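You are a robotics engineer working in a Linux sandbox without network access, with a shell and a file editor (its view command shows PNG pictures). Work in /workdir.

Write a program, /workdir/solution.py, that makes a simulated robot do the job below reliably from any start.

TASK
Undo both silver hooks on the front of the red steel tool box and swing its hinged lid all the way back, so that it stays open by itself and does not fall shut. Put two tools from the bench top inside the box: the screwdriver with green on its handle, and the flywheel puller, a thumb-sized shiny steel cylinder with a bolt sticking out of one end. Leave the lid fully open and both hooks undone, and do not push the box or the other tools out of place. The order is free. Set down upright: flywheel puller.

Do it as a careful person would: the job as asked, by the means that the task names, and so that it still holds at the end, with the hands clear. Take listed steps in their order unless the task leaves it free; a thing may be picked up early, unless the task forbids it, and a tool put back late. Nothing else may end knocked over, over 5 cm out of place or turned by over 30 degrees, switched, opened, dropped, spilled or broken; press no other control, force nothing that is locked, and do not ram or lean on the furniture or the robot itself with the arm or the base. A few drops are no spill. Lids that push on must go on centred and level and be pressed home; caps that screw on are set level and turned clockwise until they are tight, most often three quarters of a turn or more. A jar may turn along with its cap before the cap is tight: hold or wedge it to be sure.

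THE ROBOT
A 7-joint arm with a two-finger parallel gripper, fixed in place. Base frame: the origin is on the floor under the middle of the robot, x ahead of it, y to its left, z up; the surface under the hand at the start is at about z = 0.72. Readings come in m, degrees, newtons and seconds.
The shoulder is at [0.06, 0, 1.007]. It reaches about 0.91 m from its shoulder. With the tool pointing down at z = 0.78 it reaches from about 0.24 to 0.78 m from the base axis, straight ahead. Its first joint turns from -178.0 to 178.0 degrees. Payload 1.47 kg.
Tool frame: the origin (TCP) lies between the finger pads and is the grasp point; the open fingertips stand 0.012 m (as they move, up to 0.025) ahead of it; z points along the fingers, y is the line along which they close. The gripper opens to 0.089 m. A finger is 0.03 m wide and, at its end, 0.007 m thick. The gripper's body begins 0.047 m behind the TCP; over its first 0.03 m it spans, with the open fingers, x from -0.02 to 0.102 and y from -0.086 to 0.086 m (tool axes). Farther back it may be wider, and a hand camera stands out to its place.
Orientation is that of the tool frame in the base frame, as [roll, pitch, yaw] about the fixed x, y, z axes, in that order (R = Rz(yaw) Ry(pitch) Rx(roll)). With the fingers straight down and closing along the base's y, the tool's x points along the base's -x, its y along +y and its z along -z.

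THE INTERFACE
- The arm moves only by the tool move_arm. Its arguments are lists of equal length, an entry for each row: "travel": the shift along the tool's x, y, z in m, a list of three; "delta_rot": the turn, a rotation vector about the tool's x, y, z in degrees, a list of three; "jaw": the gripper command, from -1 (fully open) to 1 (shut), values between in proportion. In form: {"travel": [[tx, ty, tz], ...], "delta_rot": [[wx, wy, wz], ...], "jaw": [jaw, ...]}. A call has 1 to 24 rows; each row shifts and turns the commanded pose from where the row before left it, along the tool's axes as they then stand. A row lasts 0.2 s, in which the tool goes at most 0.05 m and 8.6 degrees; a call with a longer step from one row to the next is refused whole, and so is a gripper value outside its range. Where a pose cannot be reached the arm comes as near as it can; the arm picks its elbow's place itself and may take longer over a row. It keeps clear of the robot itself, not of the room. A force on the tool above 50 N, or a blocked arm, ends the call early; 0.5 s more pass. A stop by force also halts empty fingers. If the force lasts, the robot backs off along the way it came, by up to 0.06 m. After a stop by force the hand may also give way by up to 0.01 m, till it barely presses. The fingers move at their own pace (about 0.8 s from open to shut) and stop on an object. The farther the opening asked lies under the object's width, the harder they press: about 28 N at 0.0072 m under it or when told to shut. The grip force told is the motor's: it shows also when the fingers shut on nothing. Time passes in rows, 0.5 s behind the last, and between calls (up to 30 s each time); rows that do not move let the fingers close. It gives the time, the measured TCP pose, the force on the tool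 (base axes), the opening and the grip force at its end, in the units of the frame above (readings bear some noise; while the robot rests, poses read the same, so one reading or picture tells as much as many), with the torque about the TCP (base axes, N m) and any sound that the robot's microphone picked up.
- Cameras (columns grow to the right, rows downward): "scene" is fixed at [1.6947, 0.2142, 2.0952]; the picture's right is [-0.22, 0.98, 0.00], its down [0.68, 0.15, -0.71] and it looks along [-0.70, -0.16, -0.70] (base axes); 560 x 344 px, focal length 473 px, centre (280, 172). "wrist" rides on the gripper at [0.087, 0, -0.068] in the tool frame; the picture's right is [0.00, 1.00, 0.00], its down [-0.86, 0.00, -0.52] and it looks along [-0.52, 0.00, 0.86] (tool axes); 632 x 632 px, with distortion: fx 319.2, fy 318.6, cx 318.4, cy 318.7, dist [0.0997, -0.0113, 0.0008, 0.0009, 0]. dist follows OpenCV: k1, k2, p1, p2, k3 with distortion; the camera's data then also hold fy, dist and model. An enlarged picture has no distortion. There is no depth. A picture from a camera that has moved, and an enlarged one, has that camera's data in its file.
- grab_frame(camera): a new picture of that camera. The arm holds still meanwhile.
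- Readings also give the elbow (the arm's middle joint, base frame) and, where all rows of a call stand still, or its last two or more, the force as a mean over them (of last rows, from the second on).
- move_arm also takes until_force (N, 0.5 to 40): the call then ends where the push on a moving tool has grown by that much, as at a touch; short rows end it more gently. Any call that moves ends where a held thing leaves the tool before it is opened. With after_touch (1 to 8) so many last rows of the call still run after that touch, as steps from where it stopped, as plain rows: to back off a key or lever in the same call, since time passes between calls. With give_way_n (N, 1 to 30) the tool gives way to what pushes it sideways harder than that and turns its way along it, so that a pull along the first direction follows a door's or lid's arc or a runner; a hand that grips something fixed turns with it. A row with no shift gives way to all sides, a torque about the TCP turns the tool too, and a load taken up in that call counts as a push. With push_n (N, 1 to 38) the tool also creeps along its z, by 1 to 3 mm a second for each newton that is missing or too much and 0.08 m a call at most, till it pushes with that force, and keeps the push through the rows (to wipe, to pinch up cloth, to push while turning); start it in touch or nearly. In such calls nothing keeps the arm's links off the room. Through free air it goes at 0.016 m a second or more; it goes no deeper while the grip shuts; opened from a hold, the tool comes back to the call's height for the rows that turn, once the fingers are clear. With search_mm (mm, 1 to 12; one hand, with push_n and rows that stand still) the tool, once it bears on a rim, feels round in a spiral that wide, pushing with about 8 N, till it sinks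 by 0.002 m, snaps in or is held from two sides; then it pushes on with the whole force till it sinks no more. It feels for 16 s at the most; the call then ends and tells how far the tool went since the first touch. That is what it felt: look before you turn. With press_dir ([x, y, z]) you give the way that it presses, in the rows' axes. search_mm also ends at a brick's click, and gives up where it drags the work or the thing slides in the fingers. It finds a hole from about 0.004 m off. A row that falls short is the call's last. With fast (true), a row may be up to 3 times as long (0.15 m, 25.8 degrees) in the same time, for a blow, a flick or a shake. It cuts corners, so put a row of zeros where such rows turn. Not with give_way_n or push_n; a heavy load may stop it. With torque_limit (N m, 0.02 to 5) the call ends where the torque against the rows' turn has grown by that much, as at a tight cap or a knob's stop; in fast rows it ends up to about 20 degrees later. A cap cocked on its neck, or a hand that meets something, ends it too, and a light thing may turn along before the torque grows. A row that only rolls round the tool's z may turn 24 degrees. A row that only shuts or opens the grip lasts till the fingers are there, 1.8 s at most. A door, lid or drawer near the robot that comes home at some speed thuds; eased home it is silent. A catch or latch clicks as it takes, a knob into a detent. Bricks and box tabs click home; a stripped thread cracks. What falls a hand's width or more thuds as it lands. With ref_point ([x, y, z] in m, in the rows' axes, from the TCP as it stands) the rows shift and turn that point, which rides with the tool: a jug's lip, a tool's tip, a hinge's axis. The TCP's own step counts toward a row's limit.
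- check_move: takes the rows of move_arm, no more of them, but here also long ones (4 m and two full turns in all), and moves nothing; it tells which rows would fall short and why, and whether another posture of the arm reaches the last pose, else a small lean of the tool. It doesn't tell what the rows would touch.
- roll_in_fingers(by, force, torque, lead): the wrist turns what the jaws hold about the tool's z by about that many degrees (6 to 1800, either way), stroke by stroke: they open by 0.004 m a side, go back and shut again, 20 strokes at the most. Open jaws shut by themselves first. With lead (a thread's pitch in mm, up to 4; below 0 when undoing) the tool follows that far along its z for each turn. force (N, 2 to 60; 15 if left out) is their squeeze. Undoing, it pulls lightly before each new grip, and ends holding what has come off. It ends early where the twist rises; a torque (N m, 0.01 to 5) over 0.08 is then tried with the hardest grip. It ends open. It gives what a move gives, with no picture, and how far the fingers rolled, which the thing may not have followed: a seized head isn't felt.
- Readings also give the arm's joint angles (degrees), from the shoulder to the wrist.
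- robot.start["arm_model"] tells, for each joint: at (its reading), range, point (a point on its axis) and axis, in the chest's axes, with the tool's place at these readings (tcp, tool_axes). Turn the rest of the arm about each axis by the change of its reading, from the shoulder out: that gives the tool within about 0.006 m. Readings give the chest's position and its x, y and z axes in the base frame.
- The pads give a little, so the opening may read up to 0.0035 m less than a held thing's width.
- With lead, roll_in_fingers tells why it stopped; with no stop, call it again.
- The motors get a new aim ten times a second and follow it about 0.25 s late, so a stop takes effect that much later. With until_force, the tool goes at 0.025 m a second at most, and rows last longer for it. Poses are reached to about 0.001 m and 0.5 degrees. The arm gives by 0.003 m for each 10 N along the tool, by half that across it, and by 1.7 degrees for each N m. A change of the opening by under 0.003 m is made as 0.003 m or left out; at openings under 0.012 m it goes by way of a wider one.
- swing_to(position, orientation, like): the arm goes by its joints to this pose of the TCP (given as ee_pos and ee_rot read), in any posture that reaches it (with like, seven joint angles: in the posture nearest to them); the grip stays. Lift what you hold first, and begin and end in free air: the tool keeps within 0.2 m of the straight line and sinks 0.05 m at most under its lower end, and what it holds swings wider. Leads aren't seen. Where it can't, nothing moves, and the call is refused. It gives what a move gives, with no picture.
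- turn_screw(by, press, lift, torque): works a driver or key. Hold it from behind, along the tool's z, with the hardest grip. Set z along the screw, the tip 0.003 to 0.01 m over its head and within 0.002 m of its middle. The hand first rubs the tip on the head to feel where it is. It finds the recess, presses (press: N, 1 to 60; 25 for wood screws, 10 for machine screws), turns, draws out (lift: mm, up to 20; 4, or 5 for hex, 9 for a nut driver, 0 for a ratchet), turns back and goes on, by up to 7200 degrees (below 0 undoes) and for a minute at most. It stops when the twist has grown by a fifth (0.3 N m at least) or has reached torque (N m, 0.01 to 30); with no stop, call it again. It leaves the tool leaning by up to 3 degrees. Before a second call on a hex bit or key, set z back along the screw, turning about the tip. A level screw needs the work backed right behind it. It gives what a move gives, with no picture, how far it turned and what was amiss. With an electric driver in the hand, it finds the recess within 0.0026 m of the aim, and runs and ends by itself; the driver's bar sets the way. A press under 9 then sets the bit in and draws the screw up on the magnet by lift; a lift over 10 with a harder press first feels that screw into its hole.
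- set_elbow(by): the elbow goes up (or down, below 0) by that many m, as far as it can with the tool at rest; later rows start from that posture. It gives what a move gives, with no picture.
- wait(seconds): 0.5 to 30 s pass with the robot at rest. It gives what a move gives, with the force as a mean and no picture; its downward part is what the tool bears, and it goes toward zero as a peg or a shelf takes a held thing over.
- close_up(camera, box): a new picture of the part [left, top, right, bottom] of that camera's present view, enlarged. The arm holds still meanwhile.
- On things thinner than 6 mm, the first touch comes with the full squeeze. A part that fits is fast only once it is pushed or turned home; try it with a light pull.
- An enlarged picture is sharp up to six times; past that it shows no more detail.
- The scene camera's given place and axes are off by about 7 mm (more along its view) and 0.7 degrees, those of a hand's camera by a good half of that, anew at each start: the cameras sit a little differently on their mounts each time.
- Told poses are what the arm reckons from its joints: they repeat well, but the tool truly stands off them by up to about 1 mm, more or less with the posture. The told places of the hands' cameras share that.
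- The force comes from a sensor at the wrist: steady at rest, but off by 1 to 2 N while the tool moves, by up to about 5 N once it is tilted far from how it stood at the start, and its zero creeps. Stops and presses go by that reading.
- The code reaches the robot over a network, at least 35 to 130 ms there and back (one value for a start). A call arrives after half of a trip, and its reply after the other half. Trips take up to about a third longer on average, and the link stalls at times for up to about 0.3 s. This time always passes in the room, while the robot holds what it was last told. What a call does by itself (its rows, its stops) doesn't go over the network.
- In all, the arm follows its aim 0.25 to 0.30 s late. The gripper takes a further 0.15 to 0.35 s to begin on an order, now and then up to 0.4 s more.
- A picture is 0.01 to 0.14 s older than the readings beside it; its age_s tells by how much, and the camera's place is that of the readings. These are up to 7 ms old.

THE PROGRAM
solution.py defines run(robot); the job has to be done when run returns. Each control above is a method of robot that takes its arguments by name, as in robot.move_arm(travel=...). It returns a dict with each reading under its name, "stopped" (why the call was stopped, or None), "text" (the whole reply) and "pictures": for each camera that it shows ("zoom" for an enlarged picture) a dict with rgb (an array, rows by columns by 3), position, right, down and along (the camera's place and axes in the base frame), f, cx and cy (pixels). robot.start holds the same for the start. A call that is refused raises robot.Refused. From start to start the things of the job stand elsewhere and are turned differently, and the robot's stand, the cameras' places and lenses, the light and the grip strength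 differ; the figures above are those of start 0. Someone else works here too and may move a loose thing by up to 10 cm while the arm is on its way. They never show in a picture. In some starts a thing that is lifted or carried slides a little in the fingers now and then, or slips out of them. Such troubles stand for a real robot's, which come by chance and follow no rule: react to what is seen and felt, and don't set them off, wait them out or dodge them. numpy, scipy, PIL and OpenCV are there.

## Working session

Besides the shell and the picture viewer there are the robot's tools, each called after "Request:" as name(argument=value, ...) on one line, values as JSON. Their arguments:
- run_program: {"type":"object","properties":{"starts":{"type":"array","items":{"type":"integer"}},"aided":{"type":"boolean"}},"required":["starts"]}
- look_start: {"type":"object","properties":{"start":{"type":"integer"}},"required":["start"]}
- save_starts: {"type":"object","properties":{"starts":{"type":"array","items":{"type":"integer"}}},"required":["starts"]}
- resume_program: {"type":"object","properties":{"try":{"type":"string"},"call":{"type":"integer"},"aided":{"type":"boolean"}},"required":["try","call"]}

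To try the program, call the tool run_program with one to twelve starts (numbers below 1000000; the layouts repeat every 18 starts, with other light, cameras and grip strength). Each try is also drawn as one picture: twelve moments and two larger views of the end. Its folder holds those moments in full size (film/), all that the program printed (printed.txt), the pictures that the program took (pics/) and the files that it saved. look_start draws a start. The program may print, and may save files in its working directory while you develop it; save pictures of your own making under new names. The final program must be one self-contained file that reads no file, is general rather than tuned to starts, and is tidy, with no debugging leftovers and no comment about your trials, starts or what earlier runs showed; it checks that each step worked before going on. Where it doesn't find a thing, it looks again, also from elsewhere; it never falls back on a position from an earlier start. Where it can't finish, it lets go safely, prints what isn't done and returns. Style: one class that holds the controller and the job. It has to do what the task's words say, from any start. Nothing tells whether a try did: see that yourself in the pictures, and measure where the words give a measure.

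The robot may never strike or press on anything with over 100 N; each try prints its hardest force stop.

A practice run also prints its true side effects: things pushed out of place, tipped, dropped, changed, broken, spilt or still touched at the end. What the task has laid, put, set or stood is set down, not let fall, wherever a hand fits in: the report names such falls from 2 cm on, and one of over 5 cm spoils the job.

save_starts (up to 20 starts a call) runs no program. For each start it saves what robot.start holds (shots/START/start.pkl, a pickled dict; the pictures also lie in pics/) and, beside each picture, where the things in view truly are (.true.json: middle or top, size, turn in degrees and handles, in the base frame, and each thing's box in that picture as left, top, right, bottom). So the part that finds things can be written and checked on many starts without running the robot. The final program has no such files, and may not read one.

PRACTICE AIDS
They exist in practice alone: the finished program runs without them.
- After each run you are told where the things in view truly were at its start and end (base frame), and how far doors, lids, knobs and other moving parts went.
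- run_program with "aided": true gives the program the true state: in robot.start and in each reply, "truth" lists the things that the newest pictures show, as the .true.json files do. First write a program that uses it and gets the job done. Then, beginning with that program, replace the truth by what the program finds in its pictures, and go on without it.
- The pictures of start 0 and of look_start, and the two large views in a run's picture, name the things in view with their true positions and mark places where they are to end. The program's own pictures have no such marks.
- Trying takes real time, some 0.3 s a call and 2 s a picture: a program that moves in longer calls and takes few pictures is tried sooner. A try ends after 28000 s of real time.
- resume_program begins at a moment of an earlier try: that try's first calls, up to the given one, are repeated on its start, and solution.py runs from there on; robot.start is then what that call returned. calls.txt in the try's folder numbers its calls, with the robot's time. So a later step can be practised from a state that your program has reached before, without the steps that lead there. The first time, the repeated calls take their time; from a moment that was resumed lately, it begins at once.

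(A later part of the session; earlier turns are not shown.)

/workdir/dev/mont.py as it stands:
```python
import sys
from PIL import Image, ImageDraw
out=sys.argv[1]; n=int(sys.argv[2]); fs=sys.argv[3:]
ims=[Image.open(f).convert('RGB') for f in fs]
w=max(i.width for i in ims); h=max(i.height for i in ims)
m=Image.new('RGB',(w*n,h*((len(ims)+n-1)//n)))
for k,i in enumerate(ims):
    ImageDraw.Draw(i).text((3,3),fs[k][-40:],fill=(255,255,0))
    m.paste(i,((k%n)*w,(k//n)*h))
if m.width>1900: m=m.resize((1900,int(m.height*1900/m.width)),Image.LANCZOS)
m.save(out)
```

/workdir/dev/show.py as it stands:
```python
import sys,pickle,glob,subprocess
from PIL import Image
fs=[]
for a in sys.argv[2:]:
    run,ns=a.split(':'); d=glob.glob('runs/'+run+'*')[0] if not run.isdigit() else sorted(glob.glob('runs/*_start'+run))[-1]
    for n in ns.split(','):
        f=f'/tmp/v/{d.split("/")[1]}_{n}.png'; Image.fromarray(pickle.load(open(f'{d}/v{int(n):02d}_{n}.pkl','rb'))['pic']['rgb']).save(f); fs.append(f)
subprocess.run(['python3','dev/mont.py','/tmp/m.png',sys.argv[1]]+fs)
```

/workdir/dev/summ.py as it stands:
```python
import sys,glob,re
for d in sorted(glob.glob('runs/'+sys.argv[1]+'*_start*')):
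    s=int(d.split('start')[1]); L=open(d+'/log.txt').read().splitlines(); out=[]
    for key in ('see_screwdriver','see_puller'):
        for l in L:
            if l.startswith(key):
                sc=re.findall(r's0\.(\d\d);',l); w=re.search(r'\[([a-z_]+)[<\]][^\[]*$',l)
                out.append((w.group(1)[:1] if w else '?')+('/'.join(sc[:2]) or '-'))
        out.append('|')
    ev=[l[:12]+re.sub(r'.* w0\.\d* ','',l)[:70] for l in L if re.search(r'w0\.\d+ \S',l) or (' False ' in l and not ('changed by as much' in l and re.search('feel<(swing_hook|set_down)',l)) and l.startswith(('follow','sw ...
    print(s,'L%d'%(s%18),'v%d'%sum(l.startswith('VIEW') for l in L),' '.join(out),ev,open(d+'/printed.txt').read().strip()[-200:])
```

Request:
run_program(starts=[606,707,1000,1001,1002,1003])

```text
start 606: the program ran to its end; ended at 122 s after 72 calls; force stops 0; side effects: none; picture: runs/011_start606/film.png
truly, at the start (base frame, m): left tool box hook middle [0.717, 0.2, 0.833], turned to 0.0 degrees (shut 0.0, open 90.0); right tool box hook middle [0.483, 0.2, 0.833], turned to 0.0 degrees (shut 0.0, open 90.0); tool box lid middle [0.6, 0.112, 0.856], turned to -0.0 degrees (shut 0.0, open 100.0); flywheel puller middle [0.725, -0.255, 0.74], turned 180.0 degrees; flat screwdriver middle [0.385, -0.437, 0.731], turned -94.0 degrees
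truly, at the end (base frame, m): left tool box hook middle [0.749, 0.2, 0.788], turned to 90.0 degrees (shut 0.0, open 90.0); right tool box hook middle [0.451, 0.2, 0.788], turned to 90.0 degrees (shut 0.0, open 90.0); tool box lid middle [0.6, -0.014, 0.909], turned to 100.0 degrees (shut 0.0, open 100.0); flywheel puller middle [0.725, -0.255, 0.74], turned 180.0 degrees; steel tool box top [0.6, 0.11, 0.722], turned 180.0 degrees; flat screwdriver middle [0.385, -0.437, 0.731], turned -94.0 degrees; long ring spanner middle [0.532, -0.177, 0.724], turned 66.0 degrees; long t-spanner middle [0.642, -0.225, 0.727], turned 155.0 degrees; pliers middle [0.482, -0.117, 0.728], turned 70.0 degrees; small ring spanner middle [0.517, -0.149, 0.724], turned 67.0 degrees; short t-spanner middle [0.664, -0.232, 0.73], turned 153.0 degrees; puller bolt middle [0.725, -0.255, 0.779], turned to 0.0 degrees (shut 0.0, open 1440.0); gearbox shaft middle [0.817, -0.51, 1.048], turned to -0.0 degrees (shut 0.0, open 360.0); chain sprocket middle [0.817, -0.51, 1.05], turned 180.0 degrees
truly, parts that move: left tool box hook turns from 0 (shut) to 90 (open) degrees: 0 at the start, 0 to 90 on the way, 90 at the end; right tool box hook turns from 0 (shut) to 90 (open) degrees: 0 at the start, 0 to 90 on the way, 90 at the end; tool box lid turns from 0 (shut) to 100 (open) degrees: -0 at the start, -0 to 100 on the way, 100 at the end; puller bolt turns from 0 (shut) to 1440 (open) degrees: 0 at the start, 0 to 0 on the way, 0 at the end; puller spindle slides from 0 (shut) to 6 (open) mm: 0 at the start, 0 to 0 on the way, 0 at the end; gearbox shaft turns from 0 (shut) to 360 (open) degrees: -0 at the start, -0 to -0 on the way, -0 at the end
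Trying to put the screwdriver into the box: the arm fell short of a pose
Stopped: the arm fell short of a pose
Not done: put the screwdriver into the box; put the puller into the box

start 707: the program ran to its end; ended at 343 s after 192 calls; force stops 0; side effects: none; picture: runs/011_start707/film.png
truly, at the start (base frame, m): left tool box hook middle [0.667, 0.3, 0.833], turned to 0.0 degrees (shut 0.0, open 90.0); right tool box hook middle [0.433, 0.3, 0.833], turned to 0.0 degrees (shut 0.0, open 90.0); tool box lid middle [0.55, 0.212, 0.856], turned to -0.0 degrees (shut 0.0, open 100.0); flywheel puller middle [0.675, -0.155, 0.74], turned 180.0 degrees; flat screwdriver middle [0.4, -0.363, 0.731], turned -142.0 degrees; steel tool box middle [0.55, 0.21, 0.775], turned 180.0 degrees; pliers middle [0.432, -0.017, 0.728], turned 70.0 degrees
truly, at the end (base frame, m): left tool box hook middle [0.695, 0.302, 0.788], turned to 90.0 degrees (shut 0.0, open 90.0); right tool box hook middle [0.398, 0.299, 0.788], turned to 90.0 degrees (shut 0.0, open 90.0); tool box lid middle [0.549, 0.086, 0.909], turned to 100.0 degrees (shut 0.0, open 100.0); flywheel puller middle [0.438, 0.211, 0.743], turned 1.0 degrees; steel tool box top [0.547, 0.21, 0.722], turned -179.0 degrees; flat screwdriver middle [0.613, 0.207, 0.734], turned -2.0 degrees; puller bolt middle [0.438, 0.211, 0.782], turned to 0.0 degrees (shut 0.0, open 1440.0); steel tool box middle [0.547, 0.21, 0.775], turned -179.0 degrees
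truly, parts that move: left tool box hook turns from 0 (shut) to 90 (open) degrees: 0 at the start, 0 to 90 on the way, 90 at the end; right tool box hook turns from 0 (shut) to 90 (open) degrees: 0 at the start, 0 to 90 on the way, 90 at the end; tool box lid turns from 0 (shut) to 100 (open) degrees: -0 at the start, -0 to 100 on the way, 100 at the end; puller bolt turns from 0 (shut) to 1440 (open) degrees: 0 at the start, 0 to 0 on the way, 0 at the end; puller spindle slides from 0 (shut) to 6 (open) mm: 0 at the start, 0 to 0 on the way, 0 at the end
Done.

start 1000: the program ran to its end; ended at 643 s after 356 calls; force stops 0; side effects: puller tipped; picture: runs/011_start1000/film.png
truly, at the start (base frame, m): left tool box hook middle [0.667, 0.251, 0.833], turned to 0.0 degrees (shut 0.0, open 90.0); right tool box hook middle [0.433, 0.251, 0.833], turned to 0.0 degrees (shut 0.0, open 90.0); tool box lid middle [0.55, 0.162, 0.856], turned to -0.0 degrees (shut 0.0, open 100.0); flywheel puller middle [0.675, -0.205, 0.74], turned 180.0 degrees; flat screwdriver middle [0.472, -0.519, 0.731], turned 154.0 degrees; chain sprocket middle [0.767, -0.46, 1.05], turned 180.0 degrees; gearbox shaft middle [0.767, -0.46, 1.048], turned to -0.0 degrees (shut 0.0, open 360.0); long ring spanner middle [0.482, -0.127, 0.724], turned 66.0 degrees
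truly, at the end (base frame, m): left tool box hook middle [0.698, 0.251, 0.788], turned to 90.0 degrees (shut 0.0, open 90.0); right tool box hook middle [0.4, 0.25, 0.788], turned to 90.0 degrees (shut 0.0, open 90.0); tool box lid middle [0.55, 0.036, 0.909], turned to 100.0 degrees (shut 0.0, open 100.0); flywheel puller middle [0.775, -0.239, 0.734], turned -155.0 degrees; steel tool box top [0.549, 0.16, 0.722], turned -180.0 degrees; flat screwdriver middle [0.472, -0.519, 0.731], turned 154.0 degrees; steel tool box middle [0.549, 0.16, 0.775], turned -180.0 degrees; pliers middle [0.432, -0.067, 0.728], turned 70.0 degrees; small ring spanner middle [0.468, -0.099, 0.724], turned 67.0 degrees; long ring spanner middle [0.482, -0.127, 0.724], turned 66.0 degrees
truly, parts that move: left tool box hook turns from 0 (shut) to 90 (open) degrees: 0 at the start, 0 to 90 on the way, 90 at the end; right tool box hook turns from 0 (shut) to 90 (open) degrees: 0 at the start, 0 to 90 on the way, 90 at the end; tool box lid turns from 0 (shut) to 100 (open) degrees: -0 at the start, -0 to 100 on the way, 100 at the end; gearbox shaft turns from 0 (shut) to 360 (open) degrees: -0 at the start, -0 to -0 on the way, -0 at the end; puller bolt turns from 0 (shut) to 1440 (open) degrees: 0 at the start, 0 to 0 on the way, 0 at the end; puller spindle slides from 0 (shut) to 6 (open) mm: 0 at the start, 0 to 0 on the way, 0 at the end; breather hose tip turns from -70 (shut) to 70 (open) degrees: -0 at the start, -0 to -0 on the way, -0 at the end; breather hose root turns from -70 (shut) to 70 (open) degrees: 0 at the start, 0 to 0 on the way, 0 at the end
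Trying to put the screwdriver into the box: the arm fell short of a pose
Trying to put the screwdriver into the box: the arm fell short of a pose
Trying to put the screwdriver into the box: the arm fell short of a pose
Trying to put the screwdriver into the box: the arm fell short of a pose
Trying to put the screwdriver into the box: the arm fell short of a pose
Trying to put the puller into the box: stopped in row 4: the force on the tool changed by as much as was asked; the commanded pose now lies on the row's line, as far along as the tool got
Trying to put the puller into the box: stopped in row 4: the force on the tool changed by as much as was asked; the commanded pose now lies on the row's line, as far along as the tool got
Trying to put the puller into the box: stopped in row 4: the force on the tool changed by as much as was asked; the commanded pose now lies on the row's line, as far along as the tool got
Trying to put the puller into the box: stopped in row 4: the force on the tool changed by as much as was asked; the commanded pose now lies on the row's line, as far along as the tool got
Trying to put the puller into the box: stopped in row 3: the force on the tool changed by as much as was asked; the commanded pose now lies on the row's line, as far along as the tool got
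Not done: put the screwdriver into the box; put the puller into the box

start 1001: the program ran to its end; ended at 372 s after 204 calls; force stops 0; side effects: none; picture: runs/011_start1001/film.png
truly, at the start (base frame, m): left tool box hook middle [0.667, 0.25, 0.833], turned to 0.0 degrees (shut 0.0, open 90.0); right tool box hook middle [0.433, 0.25, 0.833], turned to 0.0 degrees (shut 0.0, open 90.0); tool box lid middle [0.55, 0.162, 0.856], turned to -0.0 degrees (shut 0.0, open 100.0); flywheel puller middle [0.675, -0.205, 0.74], turned 180.0 degrees; flat screwdriver middle [0.372, -0.541, 0.731], turned 1.0 degrees; pliers middle [0.432, -0.067, 0.728], turned 70.0 degrees; small ring spanner middle [0.467, -0.099, 0.724], turned 67.0 degrees; long ring spanner middle [0.482, -0.127, 0.724], turned 66.0 degrees; steel tool box middle [0.55, 0.16, 0.775], turned 180.0 degrees
truly, at the end (base frame, m): left tool box hook middle [0.699, 0.25, 0.788], turned to 90.0 degrees (shut 0.0, open 90.0); right tool box hook middle [0.402, 0.251, 0.788], turned to 90.0 degrees (shut 0.0, open 90.0); tool box lid middle [0.55, 0.036, 0.909], turned to 100.0 degrees (shut 0.0, open 100.0); flywheel puller middle [0.442, 0.159, 0.743], turned 0.0 degrees; steel tool box top [0.551, 0.16, 0.722], turned 180.0 degrees; flat screwdriver middle [0.57, 0.159, 0.734], turned -180.0 degrees; puller bolt middle [0.442, 0.159, 0.782], turned to 0.0 degrees (shut 0.0, open 1440.0); steel tool box middle [0.551, 0.16, 0.775], turned 180.0 degrees; small ring spanner middle [0.467, -0.099, 0.724], turned 67.0 degrees; long ring spanner middle [0.482, -0.127, 0.724], turned 66.0 degrees
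truly, parts that move: left tool box hook turns from 0 (shut) to 90 (open) degrees: 0 at the start, 0 to 90 on the way, 90 at the end; right tool box hook turns from 0 (shut) to 90 (open) degrees: 0 at the start, 0 to 90 on the way, 90 at the end; tool box lid turns from 0 (shut) to 100 (open) degrees: -0 at the start, -0 to 100 on the way, 100 at the end; puller bolt turns from 0 (shut) to 1440 (open) degrees: 0 at the start, 0 to 0 on the way, 0 at the end; puller spindle slides from 0 (shut) to 6 (open) mm: 0 at the start, 0 to 0 on the way, 0 at the end; gearbox shaft turns from 0 (shut) to 360 (open) degrees: -0 at the start, -0 to -0 on the way, -0 at the end; breather hose tip turns from -70 (shut) to 70 (open) degrees: -0 at the start, -0 to -0 on the way, -0 at the end
Trying to put the puller into the box: the puller can't be put in
Done.

start 1002: the program ran to its end; ended at 123 s after 72 calls; force stops 0; side effects: none; picture: runs/011_start1002/film.png
truly, at the start (base frame, m): left tool box hook middle [0.717, 0.201, 0.833], turned to 0.0 degrees (shut 0.0, open 90.0); right tool box hook middle [0.483, 0.201, 0.833], turned to 0.0 degrees (shut 0.0, open 90.0); tool box lid middle [0.6, 0.112, 0.856], turned to -0.0 degrees (shut 0.0, open 100.0); flywheel puller middle [0.725, -0.255, 0.74], turned 180.0 degrees; flat screwdriver middle [0.385, -0.437, 0.731], turned -94.0 degrees; steel tool box middle [0.6, 0.11, 0.775], turned -180.0 degrees
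truly, at the end (base frame, m): left tool box hook middle [0.75, 0.201, 0.788], turned to 90.0 degrees (shut 0.0, open 90.0); right tool box hook middle [0.453, 0.201, 0.788], turned to 90.0 degrees (shut 0.0, open 90.0); tool box lid middle [0.601, -0.013, 0.909], turned to 100.0 degrees (shut 0.0, open 100.0); flywheel puller middle [0.725, -0.255, 0.74], turned 180.0 degrees; steel tool box top [0.601, 0.11, 0.722], turned 180.0 degrees; flat screwdriver middle [0.385, -0.437, 0.731], turned -94.0 degrees; long ring spanner middle [0.532, -0.177, 0.724], turned 66.0 degrees; long t-spanner middle [0.642, -0.225, 0.727], turned 155.0 degrees; pliers middle [0.482, -0.117, 0.728], turned 70.0 degrees; small ring spanner middle [0.518, -0.149, 0.724], turned 67.0 degrees; short t-spanner middle [0.664, -0.232, 0.73], turned 153.0 degrees; chain sprocket middle [0.817, -0.51, 1.05], turned 180.0 degrees; gearbox shaft middle [0.817, -0.51, 1.048], turned to -0.0 degrees (shut 0.0, open 360.0)
truly, parts that move: left tool box hook turns from 0 (shut) to 90 (open) degrees: 0 at the start, 0 to 90 on the way, 90 at the end; right tool box hook turns from 0 (shut) to 90 (open) degrees: 0 at the start, 0 to 90 on the way, 90 at the end; tool box lid turns from 0 (shut) to 100 (open) degrees: -0 at the start, -0 to 100 on the way, 100 at the end; puller bolt turns from 0 (shut) to 1440 (open) degrees: 0 at the start, 0 to 0 on the way, 0 at the end; puller spindle slides from 0 (shut) to 6 (open) mm: 0 at the start, 0 to 0 on the way, 0 at the end; gearbox shaft turns from 0 (shut) to 360 (open) degrees: -0 at the start, -0 to -0 on the way, -0 at the end
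Trying to put the screwdriver into the box: the arm fell short of a pose
Stopped: the arm fell short of a pose
Not done: put the screwdriver into the box; put the puller into the box

start 1003: the program ran to its end; ended at 133 s after 81 calls; force stops 0; side effects: none; picture: runs/011_start1003/film.png
truly, at the start (base frame, m): left tool box hook middle [0.667, 0.25, 0.833], turned to 0.0 degrees (shut 0.0, open 90.0); right tool box hook middle [0.433, 0.25, 0.833], turned to 0.0 degrees (shut 0.0, open 90.0); tool box lid middle [0.55, 0.162, 0.856], turned to -0.0 degrees (shut 0.0, open 100.0); flywheel puller middle [0.675, -0.205, 0.74], turned 180.0 degrees; flat screwdriver middle [0.479, -0.355, 0.731], turned 176.0 degrees; pliers middle [0.432, -0.067, 0.728], turned 70.0 degrees; small ring spanner middle [0.467, -0.099, 0.724], turned 67.0 degrees; long ring spanner middle [0.482, -0.127, 0.724], turned 66.0 degrees
truly, at the end (base frame, m): left tool box hook middle [0.698, 0.25, 0.788], turned to 90.0 degrees (shut 0.0, open 90.0); right tool box hook middle [0.401, 0.25, 0.788], turned to 89.8 degrees (shut 0.0, open 90.0); tool box lid middle [0.55, 0.036, 0.909], turned to 100.0 degrees (shut 0.0, open 100.0); flywheel puller middle [0.675, -0.205, 0.74], turned 180.0 degrees; flat screwdriver middle [0.554, -0.372, 0.731], turned -175.0 degrees; chain sprocket middle [0.767, -0.46, 1.05], turned 180.0 degrees; oil plug bolt middle [0.809, -0.356, 1.036], turned 180.0 degrees; puller bolt middle [0.675, -0.205, 0.779], turned to 0.0 degrees (shut 0.0, open 1440.0); breather hose tip middle [0.766, -0.566, 1.065], turned to -0.0 degrees (shut -70.0, open 70.0); long t-spanner middle [0.592, -0.175, 0.727], turned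 155.0 degrees; short t-spanner middle [0.614, -0.182, 0.73], turned 153.0 degrees; puller spindle middle [0.675, -0.205, 0.756], slid to 0.0 (shut 0.0, open 0.006); engine stand middle [0.822, -0.472, 0.825], turned -166.0 degrees; motorcycle engine middle [0.856, -0.478, 0.975], turned 180.0 degrees; long ring spanner middle [0.482, -0.127, 0.724], turned 66.0 degrees; flywheel middle [0.906, -0.384, 1.071], turned 180.0 degrees
truly, parts that move: left tool box hook turns from 0 (shut) to 90 (open) degrees: 0 at the start, 0 to 90 on the way, 90 at the end; right tool box hook turns from 0 (shut) to 90 (open) degrees: 0 at the start, 0 to 89.8 on the way, 89.8 at the end; tool box lid turns from 0 (shut) to 100 (open) degrees: -0 at the start, -0 to 100 on the way, 100 at the end; puller bolt turns from 0 (shut) to 1440 (open) degrees: 0 at the start, 0 to 0 on the way, 0 at the end; puller spindle slides from 0 (shut) to 6 (open) mm: 0 at the start, 0 to 0 on the way, 0 at the end; breather hose tip turns from -70 (shut) to 70 (open) degrees: -0 at the start, -0 to -0 on the way, -0 at the end
Trying to put the screwdriver into the box: the arm fell short of a pose
Stopped: the arm fell short of a pose
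Not done: put the screwdriver into the box; put the puller into the box
```

```bash
cd /workdir && python3 dev/summ.py 011 | cut -c1-900; echo; sed -n '/VIEW 9/,$p' runs/011_start606/log.txt | cut -c1-200 | tail -22; echo; tail -14 runs/011_start1003/log.txt | cut -c1-200
```

```text
1000 L10 v76 i- s61 e67/56 i- e66/60 i- e68/58 i- e66/61 i- e67/63 i- i- i- i- i- i- | i25/23 i22/22 i22/22 i24/22 i24/22 i25/22 s35/21 e43/24 t45 t- e23/21 s23/18 i21/20 s21/18 i23/21 s24/17 i22/22 s23/18 i23/22 s21/17 i24/23 | ['follow t122   [creep<take<pick]', 'follow t163   [creep<take<pick]', 'follow t201   [creep<take<pick]', 'follow t241   [creep<take<pick]', 'follow t280   [creep<take<pick]', 'follow t403  stopped in row 4: the force on the tool changed by as much as was ask', 'follow t458  stopped in row 4: the force on the tool changed by as much as was ask', 'follow t512  stopped in row 4: the force on the tool changed by as much as was ask', 'follow t569  stopped in row 4: the force on the tool changed by as much as was ask', 'follow t620  stopped in row 3: the force on the tool changed by as much as was ask'] e force on the tool changed by as much as was asked; the commande
Not done: put the screwdriver into the box; put the puller into the box
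1001 L11 v39 i- s57 e77/67 t46 t44 i72/68 i71/65 i70/70 | i18/16 i26/21 s29/21 e40/26 t43 t40 i26/19 e41/26 t46 t39 i43/28 | [] Trying to put the puller into the box: the puller can't be put in
Done.
1002 L12 v14 i- s66 e52/49 | i19/18 | ['follow t120   [creep<take<pick]', 'follow t123   [rise<withdraw<do_job]'] Trying to put the screwdriver into the box: the arm fell short of a pose
Stopped: the arm fell short of a pose
Not done: put the screwdriver into the box; put the puller into the box
1003 L13 v16 i- s47 e68/59 t64 t- | i19/19 | ['follow t130   [rise<travel<examine]', 'follow t133   [rise<withdraw<do_job]'] Trying to put the screwdriver into the box: the arm fell short of a pose
Stopped: the arm fell short of a pose
Not done: put the screwdriver into the box; put the puller into the box
606 L12 v14 i- s71 e62/52 | i17/16 | ['follow t119   [creep<take<pick]', 'follow t122   [rise<withdraw<do_job]'] Trying to put the screwdriver into the box: the arm fell short of a pose
Stopped: the arm fell short of a pose
Not done: put the screwdriver into the box; put the puller into the box
707 L5 v37 i- s59 e70/68 t73 t- e68/60 e74/68 t68 t62 i73/58 i74/56 | i25/20 i31/23 s27/21 e37/24 t44 t39 i41/31 | [] Done.

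fit_box [  0.6017   0.1082   0.0474 101.8638] [ 4.6 -0.6  0.3 -0.1  0.6  0.4]
hook_angle 84
hook_angle 84
follow t85 True p[0.651 0.088 1.08 ] h130 q[9, 27, 0, 62, 0, 91, -122] f[-0.3, 0.0, 0.1] w0.0889   [go<inspect<do_job]
VIEW 10
follow t90 True p[0.552 0.089 1.078] h50 q[16, 4, -6, 94, 1, 82, -40] f[-0.1, -0.1, -0.1] w0.0889   [go<inspect<do_job]
VIEW 11
see_screwdriver span 0.19  [inspect<do_job]
see_puller span 0.19 [0.6492 0.0832 0.758 ] ax[0. 0. 1.] s0.17; [0.5072 0.1697 0.758 ] ax[0. 0. 1.] s0.16; [inspect<do_job]
follow t94 True p[ 0.502 -0.292  1.082] h90 q[-11, 12, -26, 85, 5, 84, -127] f[0.0, -0.1, -0.3] w0.0889   [glide<travel<sightings]
raise_elbow t95 None p[ 0.501 -0.291  1.081] h90 q[-11, 11, -26, 86, 5, 84, -127] f[-0.5, 0.2, -0.1] w0.0889   [travel<sightings<find<pick]
VIEW 12
see_screwdriver span 0.38 [ 0.3917 -0.398   0.7485] ax[-0.06 -1.   -0.  ] s0.71; [sightings<find<pick<put_in_box]
follow t106 True p[ 0.382 -0.386  1.081] h131 q[8, 10, -65, 92, 10, 83, 172] f[-0.1, 0.4, -0.1] w0.0889   [glide<travel<examine]
raise_elbow t106 None p[ 0.382 -0.386  1.081] h131 q[8, 10, -65, 92, 10, 83, 172] f[0.1, 0.3, 0.0] w0.0889   [travel<examine<find<pick]
follow t113 True p[ 0.382 -0.386  0.931] h131 q[8, 17, -63, 113, 17, 61, 166] f[-0.1, 0.3, -0.1] w0.0889   [creep<travel<examine]
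VIEW 13
follow t116 True p[ 0.394 -0.382  0.93 ] h86 q[7, 97, -121, 105, 89, 121, 175] f[0.0, 0.2, -0.2] w0.0889   [creep<examine<find]
VIEW 14
see_screwdriver span 0.14 [ 0.3912 -0.3981  0.7485] ax[-0.07 -1.    0.  ] s0.62; [ 0.3908 -0.3976  0.7485] ax[-0.07 -1.    0.  ] s0.52; [examine<find<pick<put_in_box]
follow t119 False p[ 0.392 -0.383  0.924] h88 q[8, 97, -120, 106, 89, 121, 175] f[0.0, 0.3, -0.1] w0.0549   [creep<take<pick]
follow t122 False p[ 0.392 -0.382  1.038] h89 q[-2, 88, -132, 91, 86, 132, 175] f[0.0, 0.0, -0.1] w0.0549   [rise<withdraw<do_job]

VIEW 14
see_screwdriver span 0.14 [ 0.519  -0.3578  0.7485] ax[-0.99  0.1   0.  ] s0.68; [ 0.5187 -0.3588  0.7485] ax[-1.    0.09  0.  ] s0.59; [examine<find<pick<put_in_box]
follow t117 True p[ 0.519 -0.359  0.828] h174 q[-93, 75, 87, 94, -75, 86, -174] f[-0.3, 0.0, 0.0] w0.0549   [creep<take<pick]
VIEW 15
see_screwdriver span 0.015 [ 0.518  -0.3589  0.7485] ax[-1.    0.09  0.  ] s0.64; [take<pick<put_in_box<do_job]
follow t119 True p[ 0.518 -0.358  0.818] h175 q[-93, 76, 86, 95, -77, 86, -174] f[0.0, 0.1, -0.1] w0.0549   [go<take<pick]
follow t122 True p[ 0.518 -0.359  0.75 ] h175 q[-92, 81, 81, 95, -82, 80, -173] f[-2.4, 0.3, 3.9] w0.0552   [feel<take<pick<put_in_box]
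VIEW 16
see_screwdriver span 0.03  [take<pick<put_in_box<do_job]
grip t126 0.0 p[ 0.519 -0.358  0.753] h174 q[-92, 81, 81, 95, -81, 80, -174] f[-2.3, 1.8, 8.7] w0.0   [take<pick<put_in_box<do_job]
grip t128 0.0552 p[ 0.52  -0.358  0.753] h174 q[-92, 80, 81, 95, -81, 80, -174] f[-0.4, 0.1, -0.1] w0.0552   [take<pick<put_in_box<do_job]
follow t129 True p[ 0.518 -0.359  0.828] h174 q[-93, 75, 87, 94, -75, 86, -174] f[-0.3, 0.0, -0.3] w0.0552   [go<take<pick]
follow t130 False p[ 0.518 -0.36   0.997] h175 q[-82, 82, 119, 78, -88, 120, -176] f[-0.1, 0.2, -0.2] w0.0888   [rise<travel<examine]
follow t133 False p[ 0.517 -0.359  1.015] h174 q[-78, 84, 125, 76, -93, 126, -175] f[-0.2, 0.2, 0.0] w0.0888   [rise<withdraw<do_job]
```

```bash
cd /workdir && grep -n "" runs/011_start1001/log.txt | sed -n '/grip.*0.026\|grip.*0.027/,$p' | cut -c1-190 | head -50; grep -n "sound\|thud" runs/011_start1001/calls.txt | head
```

```text
134:grip t230 0.0269 p[ 0.675 -0.205  0.758] h180 q[-53, 66, 56, 76, -56, 67, -172] f[0.2, 0.0, 0.2] w0.0269   [take<pick<put_in_box<do_job]
135:follow t231 True p[ 0.675 -0.205  0.857] h180 q[-54, 59, 62, 73, -51, 76, -174] f[-0.2, -0.3, -2.0] w0.0269   [go<pick<put_in_box]
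136:follow t233 True p[ 0.624 -0.189  1.08 ] h180 q[-57, 48, 80, 60, -48, 103, -175] f[-0.2, -0.5, -1.4] w0.0269   [rise<travel<put_in_box]
137:follow t236 True p[0.551 0.191 1.1  ] h90 q[-34, 24, 73, 81, -23, 91, -54] f[0.4, 0.0, -2.1] w0.0269   [glide<travel<put_in_box]
138:raise_elbow t238 None p[0.552 0.19  1.099] h90 q[-18, 14, 47, 82, -10, 88, -62] f[-0.1, -0.2, -1.5] w0.0269   [travel<put_in_box<do_job]
139:follow t238 True p[0.552 0.19  1.099] h90 q[-18, 14, 47, 82, -10, 88, -62] f[-0.2, -0.3, -1.7] w0.0269   [go<view_box<view_top]
140:VIEW 28
141:fit_box [   0.5521    0.1598   -0.136  -136.7396] [ 1.9 -1.3  4.3  0.  -0.   0.4]
142:follow t249 True p[ 0.624 -0.189  1.082] h180 q[-19, 26, 0, 63, 0, 91, 162] f[-0.4, 0.2, -2.3] w0.0269   [glide<travel<withdraw]
143:raise_elbow t249 None p[ 0.624 -0.189  1.082] h180 q[-19, 26, 0, 63, 0, 91, 162] f[-0.4, 0.2, -2.3] w0.0269   [travel<withdraw<do_job]
144:follow t260 True p[ 0.674 -0.207  0.819] h180 q[-20, 44, 3, 78, -2, 58, 163] f[0.0, -0.1, -1.9] w0.0269   [creep<travel<withdraw]
145:follow t264 False p[ 0.674 -0.206  0.758] h180 q[-20, 49, 2, 80, -2, 51, 163] f[-0.1, -0.3, -1.7] w0.0269  stopped in row 13: the force on the tool changed by as much as was asked; the c
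146:grip t265 0.0399 p[ 0.674 -0.206  0.758] h180 q[-20, 49, 2, 80, -2, 51, 163] f[-0.3, 0.0, 0.1] w0.0399   [set_down<withdraw<do_job]
147:follow t267 True p[ 0.674 -0.207  0.897] h180 q[-19, 39, 0, 73, 0, 68, 162] f[-0.2, -0.2, -0.1] w0.0399   [go<set_down<withdraw]
148:follow t269 True p[ 0.624 -0.191  1.079] h180 q[-20, 26, 2, 63, -1, 90, 162] f[0.1, -0.1, 0.5] w0.0399   [rise<withdraw<do_job]
149:follow t278 True p[0.553 0.188 1.102] h90 q[-15, 14, 42, 82, -9, 88, -62] f[-0.1, -0.3, -0.1] w0.0888   [glide<travel<withdraw]
150:raise_elbow t279 None p[0.553 0.188 1.102] h90 q[-15, 14, 42, 82, -9, 88, -62] f[-0.1, -0.1, -0.2] w0.0888   [travel<withdraw<do_job]
151:follow t282 True p[0.554 0.299 0.963] h90 q[10, 34, 38, 77, -30, 87, -40] f[0.2, -0.2, 0.3] w0.0888   [go<view_box<view_front]
152:VIEW 29
153:fit_box [  0.552    0.1597  -0.111  101.4446] [ 1.9 -1.3  4.3  0.  -0.   0.4]
154:hook_angle 87
155:hook_angle 84
156:follow t286 True p[0.602 0.141 1.079] h130 q[-21, 24, 48, 75, -18, 89, -104] f[0.2, -0.2, -0.2] w0.0888   [go<inspect<do_job]
157:VIEW 30
158:follow t289 True p[0.502 0.139 1.08 ] h50 q[-25, -4, 41, 102, 3, 81, -35] f[-0.1, -0.1, -0.1] w0.0888   [go<inspect<do_job]
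159:VIEW 31
160:see_screwdriver span 0.19 [0.6127 0.1586 0.7485] ax[-1.    0.01  0.  ] s0.71; [0.6123 0.1584 0.7485] ax[-1.    0.01  0.  ] s0.65; [inspect<do_job]
161:see_puller span 0.19 [0.6435 0.1637 0.758 ] ax[0. 0. 1.] s0.26; [0.6005 0.1342 0.758 ] ax[0. 0. 1.] s0.19; [0.517  0.1792 0.758 ] ax[0. 0. 1.] s0.17; [inspect<do_job]
162:follow t294 True p[ 0.626 -0.183  1.08 ] h135 q[-38, 30, 33, 62, -15, 92, -145] f[0.2, -0.2, 0.2] w0.0888   [glide<travel<examine]
163:raise_elbow t295 None p[ 0.626 -0.182  1.079] h135 q[-23, 27, 8, 63, -4, 91, -151] f[0.0, -0.3, 0.1] w0.0888   [travel<examine<find<pick]
164:follow t303 True p[ 0.664 -0.196  0.929] h135 q[-21, 35, 5, 74, -3, 71, -151] f[-0.2, -0.4, -0.1] w0.0888   [creep<travel<examine]
165:VIEW 32
166:follow t306 True p[ 0.66  -0.206  0.931] h180 q[-57, 53, 67, 72, -48, 83, -175] f[0.2, -0.6, 0.2] w0.0888   [creep<examine<find]
167:VIEW 33
168:see_puller span 0.14 [ 0.6746 -0.2062  0.758 ] ax[0. 0. 1.] s0.41; [ 0.6021 -0.1762  0.758 ] ax[0. 0. 1.] s0.26; [ 0.6146 -0.1477  0.758 ] ax[0. 0. 1.] s0.26; [examine<find<pick<put_in_b
169:follow t312 True p[ 0.675 -0.206  0.838] h180 q[-55, 60, 61, 75, -52, 74, -174] f[-0.1, -0.2, -0.2] w0.0548   [creep<take<pick]
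170:VIEW 34
171:see_puller span 0.015 [ 0.6736 -0.2062  0.758 ] ax[0. 0. 1.] s0.46; [take<pick<put_in_box<do_job]
172:follow t314 True p[ 0.674 -0.206  0.828] h180 q[-54, 60, 60, 75, -52, 73, -173] f[-0.1, 0.1, 0.3] w0.0548   [go<take<pick]
173:follow t317 True p[ 0.674 -0.206  0.758] h180 q[-54, 66, 57, 76, -57, 68, -172] f[-0.3, -0.5, -0.1] w0.0548   [feel<take<pick<put_in_box]
174:VIEW 35
175:see_puller span 0.03 [ 0.6721 -0.2062  0.758 ] ax[0. 0. 1.] s0.39; [take<pick<put_in_box<do_job]
176:grip t320 0.0269 p[ 0.673 -0.206  0.758] h180 q[-54, 66, 57, 76, -57, 68, -172] f[-0.8, -0.6, -0.4] w0.0269   [take<pick<put_in_box<do_job]
177:follow t321 True p[ 0.673 -0.207  0.858] h180 q[-55, 60, 63, 73, -52, 77, -174] f[-0.2, -0.3, -1.9] w0.0269   [go<pick<put_in_box]
178:follow t323 True p[ 0.624 -0.192  1.079] h180 q[-57, 50, 84, 59, -52, 106, -175] f[-0.1, -0.4, -2.8] w0.0269   [rise<travel<put_in_box]
179:follow t326 True p[0.551 0.188 1.102] h90 q[-37, 26, 77, 81, -25, 92, -53] f[-0.3, 0.3, -1.7] w0.0269   [glide<travel<put_in_box]
180:raise_elbow t327 None p[0.551 0.188 1.102] h90 q[-25, 16, 56, 82, -13, 89, -60] f[0.0, -0.2, -2.2] w0.0269   [travel<put_in_box<do_job]
181:follow t328 True p[0.551 0.187 1.102] h90 q[-25, 16, 56, 82, -13, 89, -60] f[0.1, -0.3, -1.9] w0.0269   [go<view_box<view_top]
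182:VIEW 36
183:fit_box [  0.5521   0.1594  -0.1637 100.2891] [ 1.9 -1.3  4.3  0.  -0.   0.4]
```

```bash
cd /workdir && grep -n "see_puller span 0.015" -B8 -A22 runs/011_start1000/log.txt | cut -c1-190; echo; grep -n "see_screwdriver span 0.015" -B2 -A8 runs/011_start707/log.txt | head -12| cut -c1-190; grep -n "see_screwdriver" runs/011_start707/log.txt | cut -c1-100; grep "creep<take" runs/011_start1000/log.txt | head -2 | cut -c1-190
```

```text
187-raise_elbow t322 None p[ 0.628 -0.181  1.08 ] h135 q[-34, 29, 26, 62, -12, 92, -147] f[-0.1, -0.5, -0.5] w0.0888   [travel<examine<find<pick]
188-follow t329 True p[ 0.664 -0.192  0.93 ] h135 q[-34, 37, 24, 75, -15, 72, -145] f[-0.3, -0.3, -0.4] w0.0888   [creep<travel<examine]
189-VIEW 41
190-follow t333 True p[ 0.658 -0.202  0.93 ] h-180 q[-58, 53, 67, 73, -48, 83, -175] f[-0.1, -0.5, -0.3] w0.0888   [creep<examine<find]
191-VIEW 42
192-see_puller span 0.14 [ 0.6741 -0.2033  0.758 ] ax[0. 0. 1.] s0.43; [ 0.6021 -0.1693  0.758 ] ax[0. 0. 1.] s0.24; [ 0.6231 -0.1243  0.758 ] ax[0. 0. 1.] s0.22; [examine<find<pick<put_in_b
193-follow t340 True p[ 0.674 -0.205  0.838] h-180 q[-55, 60, 61, 75, -52, 74, -174] f[-0.1, -0.5, -0.4] w0.0547   [creep<take<pick]
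194-VIEW 43
195:see_puller span 0.015 [ 0.6736 -0.2038  0.758 ] ax[0. 0. 1.] s0.45; [take<pick<put_in_box<do_job]
196-follow t342 True p[ 0.674 -0.203  0.828] h-180 q[-55, 61, 61, 75, -53, 74, -174] f[0.0, -0.2, -0.7] w0.0547   [go<take<pick]
197-follow t346 True p[ 0.673 -0.204  0.758] h-180 q[-54, 67, 58, 76, -57, 68, -172] f[0.1, -0.2, -0.4] w0.0547   [feel<take<pick<put_in_box]
198-VIEW 44
199-see_puller span 0.03  [take<pick<put_in_box<do_job]
200-grip t348 0.0 p[ 0.673 -0.204  0.758] h-179 q[-54, 67, 58, 76, -57, 68, -172] f[-0.1, -0.1, -0.3] w0.0   [take<pick<put_in_box<do_job]
201-grip t350 0.0552 p[ 0.673 -0.204  0.758] h-179 q[-54, 67, 58, 76, -57, 68, -172] f[-0.2, -0.1, -0.4] w0.0552   [take<pick<put_in_box<do_job]
202-follow t351 True p[ 0.673 -0.204  0.839] h-179 q[-55, 60, 61, 75, -52, 74, -174] f[0.0, -0.6, -0.7] w0.0552   [go<take<pick]
203-follow t354 True p[ 0.624 -0.188  1.08 ] h-179 q[-58, 50, 84, 60, -52, 105, -175] f[0.0, -0.1, -0.8] w0.0888   [rise<travel<examine]
204-follow t356 True p[ 0.626 -0.181  1.08 ] h135 q[-56, 45, 76, 61, -45, 101, -132] f[0.0, -0.2, -0.4] w0.0888   [glide<travel<examine]
205-raise_elbow t358 None p[ 0.626 -0.181  1.081] h135 q[-21, 26, 5, 64, -2, 90, -152] f[-0.1, -0.3, -0.5] w0.0888   [travel<examine<find<pick]
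206-follow t364 True p[ 0.662 -0.193  0.93 ] h135 q[-20, 34, 3, 76, -2, 70, -152] f[-0.1, -0.4, -0.4] w0.0888   [creep<travel<examine]
207-VIEW 45
208-follow t368 True p[ 0.66  -0.202  0.93 ] h-180 q[-58, 54, 68, 72, -48, 84, -176] f[0.1, -0.5, -0.8] w0.0888   [creep<examine<find]
209-VIEW 46
210-see_puller span 0.14 [ 0.6121 -0.1468  0.758 ] ax[0. 0. 1.] s0.23; [ 0.5936 -0.1863  0.758 ] ax[0. 0. 1.] s0.21; [ 0.5576 -0.2078  0.758 ] ax[0. 0. 1.] s0.19; [examine<find<pick<put_in_b
211-follow t371 True p[ 0.624 -0.191  1.08 ] h-179 q[-58, 50, 84, 60, -52, 105, -175] f[-0.3, -0.1, -0.7] w0.0888   [rise<travel<sightings]
212-follow t375 True p[ 0.452 -0.239  1.08 ] h90 q[-117, 32, 108, 101, -31, 89, -97] f[-0.1, 0.0, -0.4] w0.0888   [glide<travel<sightings]
213-raise_elbow t377 None p[ 0.451 -0.24   1.08 ] h90 q[-138, 12, 114, 103, -11, 82, -113] f[-0.6, -0.7, 0.0] w0.0888   [travel<sightings<find<pick]
214-VIEW 47
215-follow t380 True p[ 0.571 -0.138  1.079] h125 q[-142, -21, 114, 85, 19, 87, -153] f[0.0, -0.7, -0.1] w0.0888   [glide<travel<sightings]
216-raise_elbow t381 None p[ 0.57  -0.138  1.079] h125 q[-150, -16, 126, 86, 13, 85, -149] f[0.0, -0.6, -0.7] w0.0888   [travel<sightings<find<pick]
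217-VIEW 48

73-follow t120 True p[ 0.432 -0.341  0.828] h-143 q[-15, 20, -28, 119, 13, 44, 91] f[-0.4, 0.4, -0.6] w0.0547   [creep<take<pick]
74-VIEW 15
75:see_screwdriver span 0.015 [ 0.4319 -0.3405  0.7485] ax[-0.79 -0.61  0.  ] s0.73; [take<pick<put_in_box<do_job]
76-follow t122 True p[ 0.432 -0.34   0.818] h-142 q[-16, 21, -28, 120, 14, 43, 90] f[-0.1, 0.1, 0.3] w0.0547   [go<take<pick]
77-follow t126 True p[ 0.433 -0.34   0.748] h-142 q[-19, 30, -23, 120, 21, 34, 85] f[-0.4, 0.4, 0.0] w0.0547   [feel<take<pick<put_in_box]
78-VIEW 16
79-see_screwdriver span 0.03  [take<pick<put_in_box<do_job]
80-grip t128 0.0061 p[ 0.433 -0.34   0.748] h-142 q[-19, 30, -23, 120, 21, 34, 85] f[-0.3, 0.2, 0.5] w0.0061   [take<pick<put_in_box<do_job]
81-grip t130 0.0547 p[ 0.433 -0.34   0.748] h-142 q[-19, 30, -23, 120, 21, 34, 85] f[-0.4, 0.4, 0.0] w0.0547   [take<pick<put_in_box<do_job]
82-follow t131 True p[ 0.432 -0.339  0.828] h-142 q[-15, 19, -29, 119, 14, 44, 90] f[-0.3, 0.1, -0.2] w0.0547   [go<take<pick]
83-follow t133 True p[ 0.433 -0.34   1.081] h-142 q[-12, 6, -32, 92, 4, 82, 98] f[-0.5, 0.1, 0.0] w0.0887   [rise<travel<examine]
--
60:see_screwdriver span 0.19  [inspect<do_job]
65:see_screwdriver span 0.38 [ 0.4319 -0.3413  0.7485] ax[-0.77 -0.64  0.  ] s0.59; [sightings<find<
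72:see_screwdriver span 0.14 [ 0.4326 -0.3406  0.7485] ax[-0.79 -0.61  0.  ] s0.70; [ 0.4312 -0.34  
75:see_screwdriver span 0.015 [ 0.4319 -0.3405  0.7485] ax[-0.79 -0.61  0.  ] s0.73; [take<pick<put_
79:see_screwdriver span 0.03  [take<pick<put_in_box<do_job]
90:see_screwdriver span 0.14 [ 0.4979 -0.2899  0.7485] ax[-0.78 -0.62  0.  ] s0.68; [ 0.4973 -0.2892
98:see_screwdriver span 0.14 [ 0.4982 -0.2891  0.7485] ax[-0.79 -0.61  0.  ] s0.74; [ 0.4986 -0.2894
101:see_screwdriver span 0.015 [ 0.4983 -0.2896  0.7485] ax[-0.78 -0.62  0.  ] s0.68; [take<pick<put
105:see_screwdriver span 0.03 [ 0.498  -0.2893  0.7485] ax[-0.78 -0.63  0.  ] s0.62; [take<pick<put_
136:see_screwdriver span 0.19 [0.5715 0.2076 0.7485] ax[ 1.   -0.03  0.  ] s0.73; [0.5709 0.207  0.7
193:see_screwdriver span 0.19 [0.5712 0.2075 0.7485] ax[ 1.   -0.02  0.  ] s0.74; [0.5709 0.2069 0.7
follow t122 False p[ 0.5   -0.524  0.858] h152 q[-84, 83, 96, 60, -88, 97, -176] f[-0.1, -0.2, -0.2] w0.0547   [creep<take<pick]
follow t163 False p[ 0.499 -0.525  0.859] h152 q[-84, 83, 96, 59, -88, 97, -175] f[0.0, -0.3, 0.0] w0.0547   [creep<take<pick]
```

```bash
cd /workdir && python3 dev/show.py 3 1000:43,44,45,46 1003:15,16 && python3 -c "
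from PIL import Image
im=Image.open('/tmp/m.png'); im.resize((im.width*3//4,im.height*3//4)).save('/tmp/m.png')"
```

```text
(no output)
```

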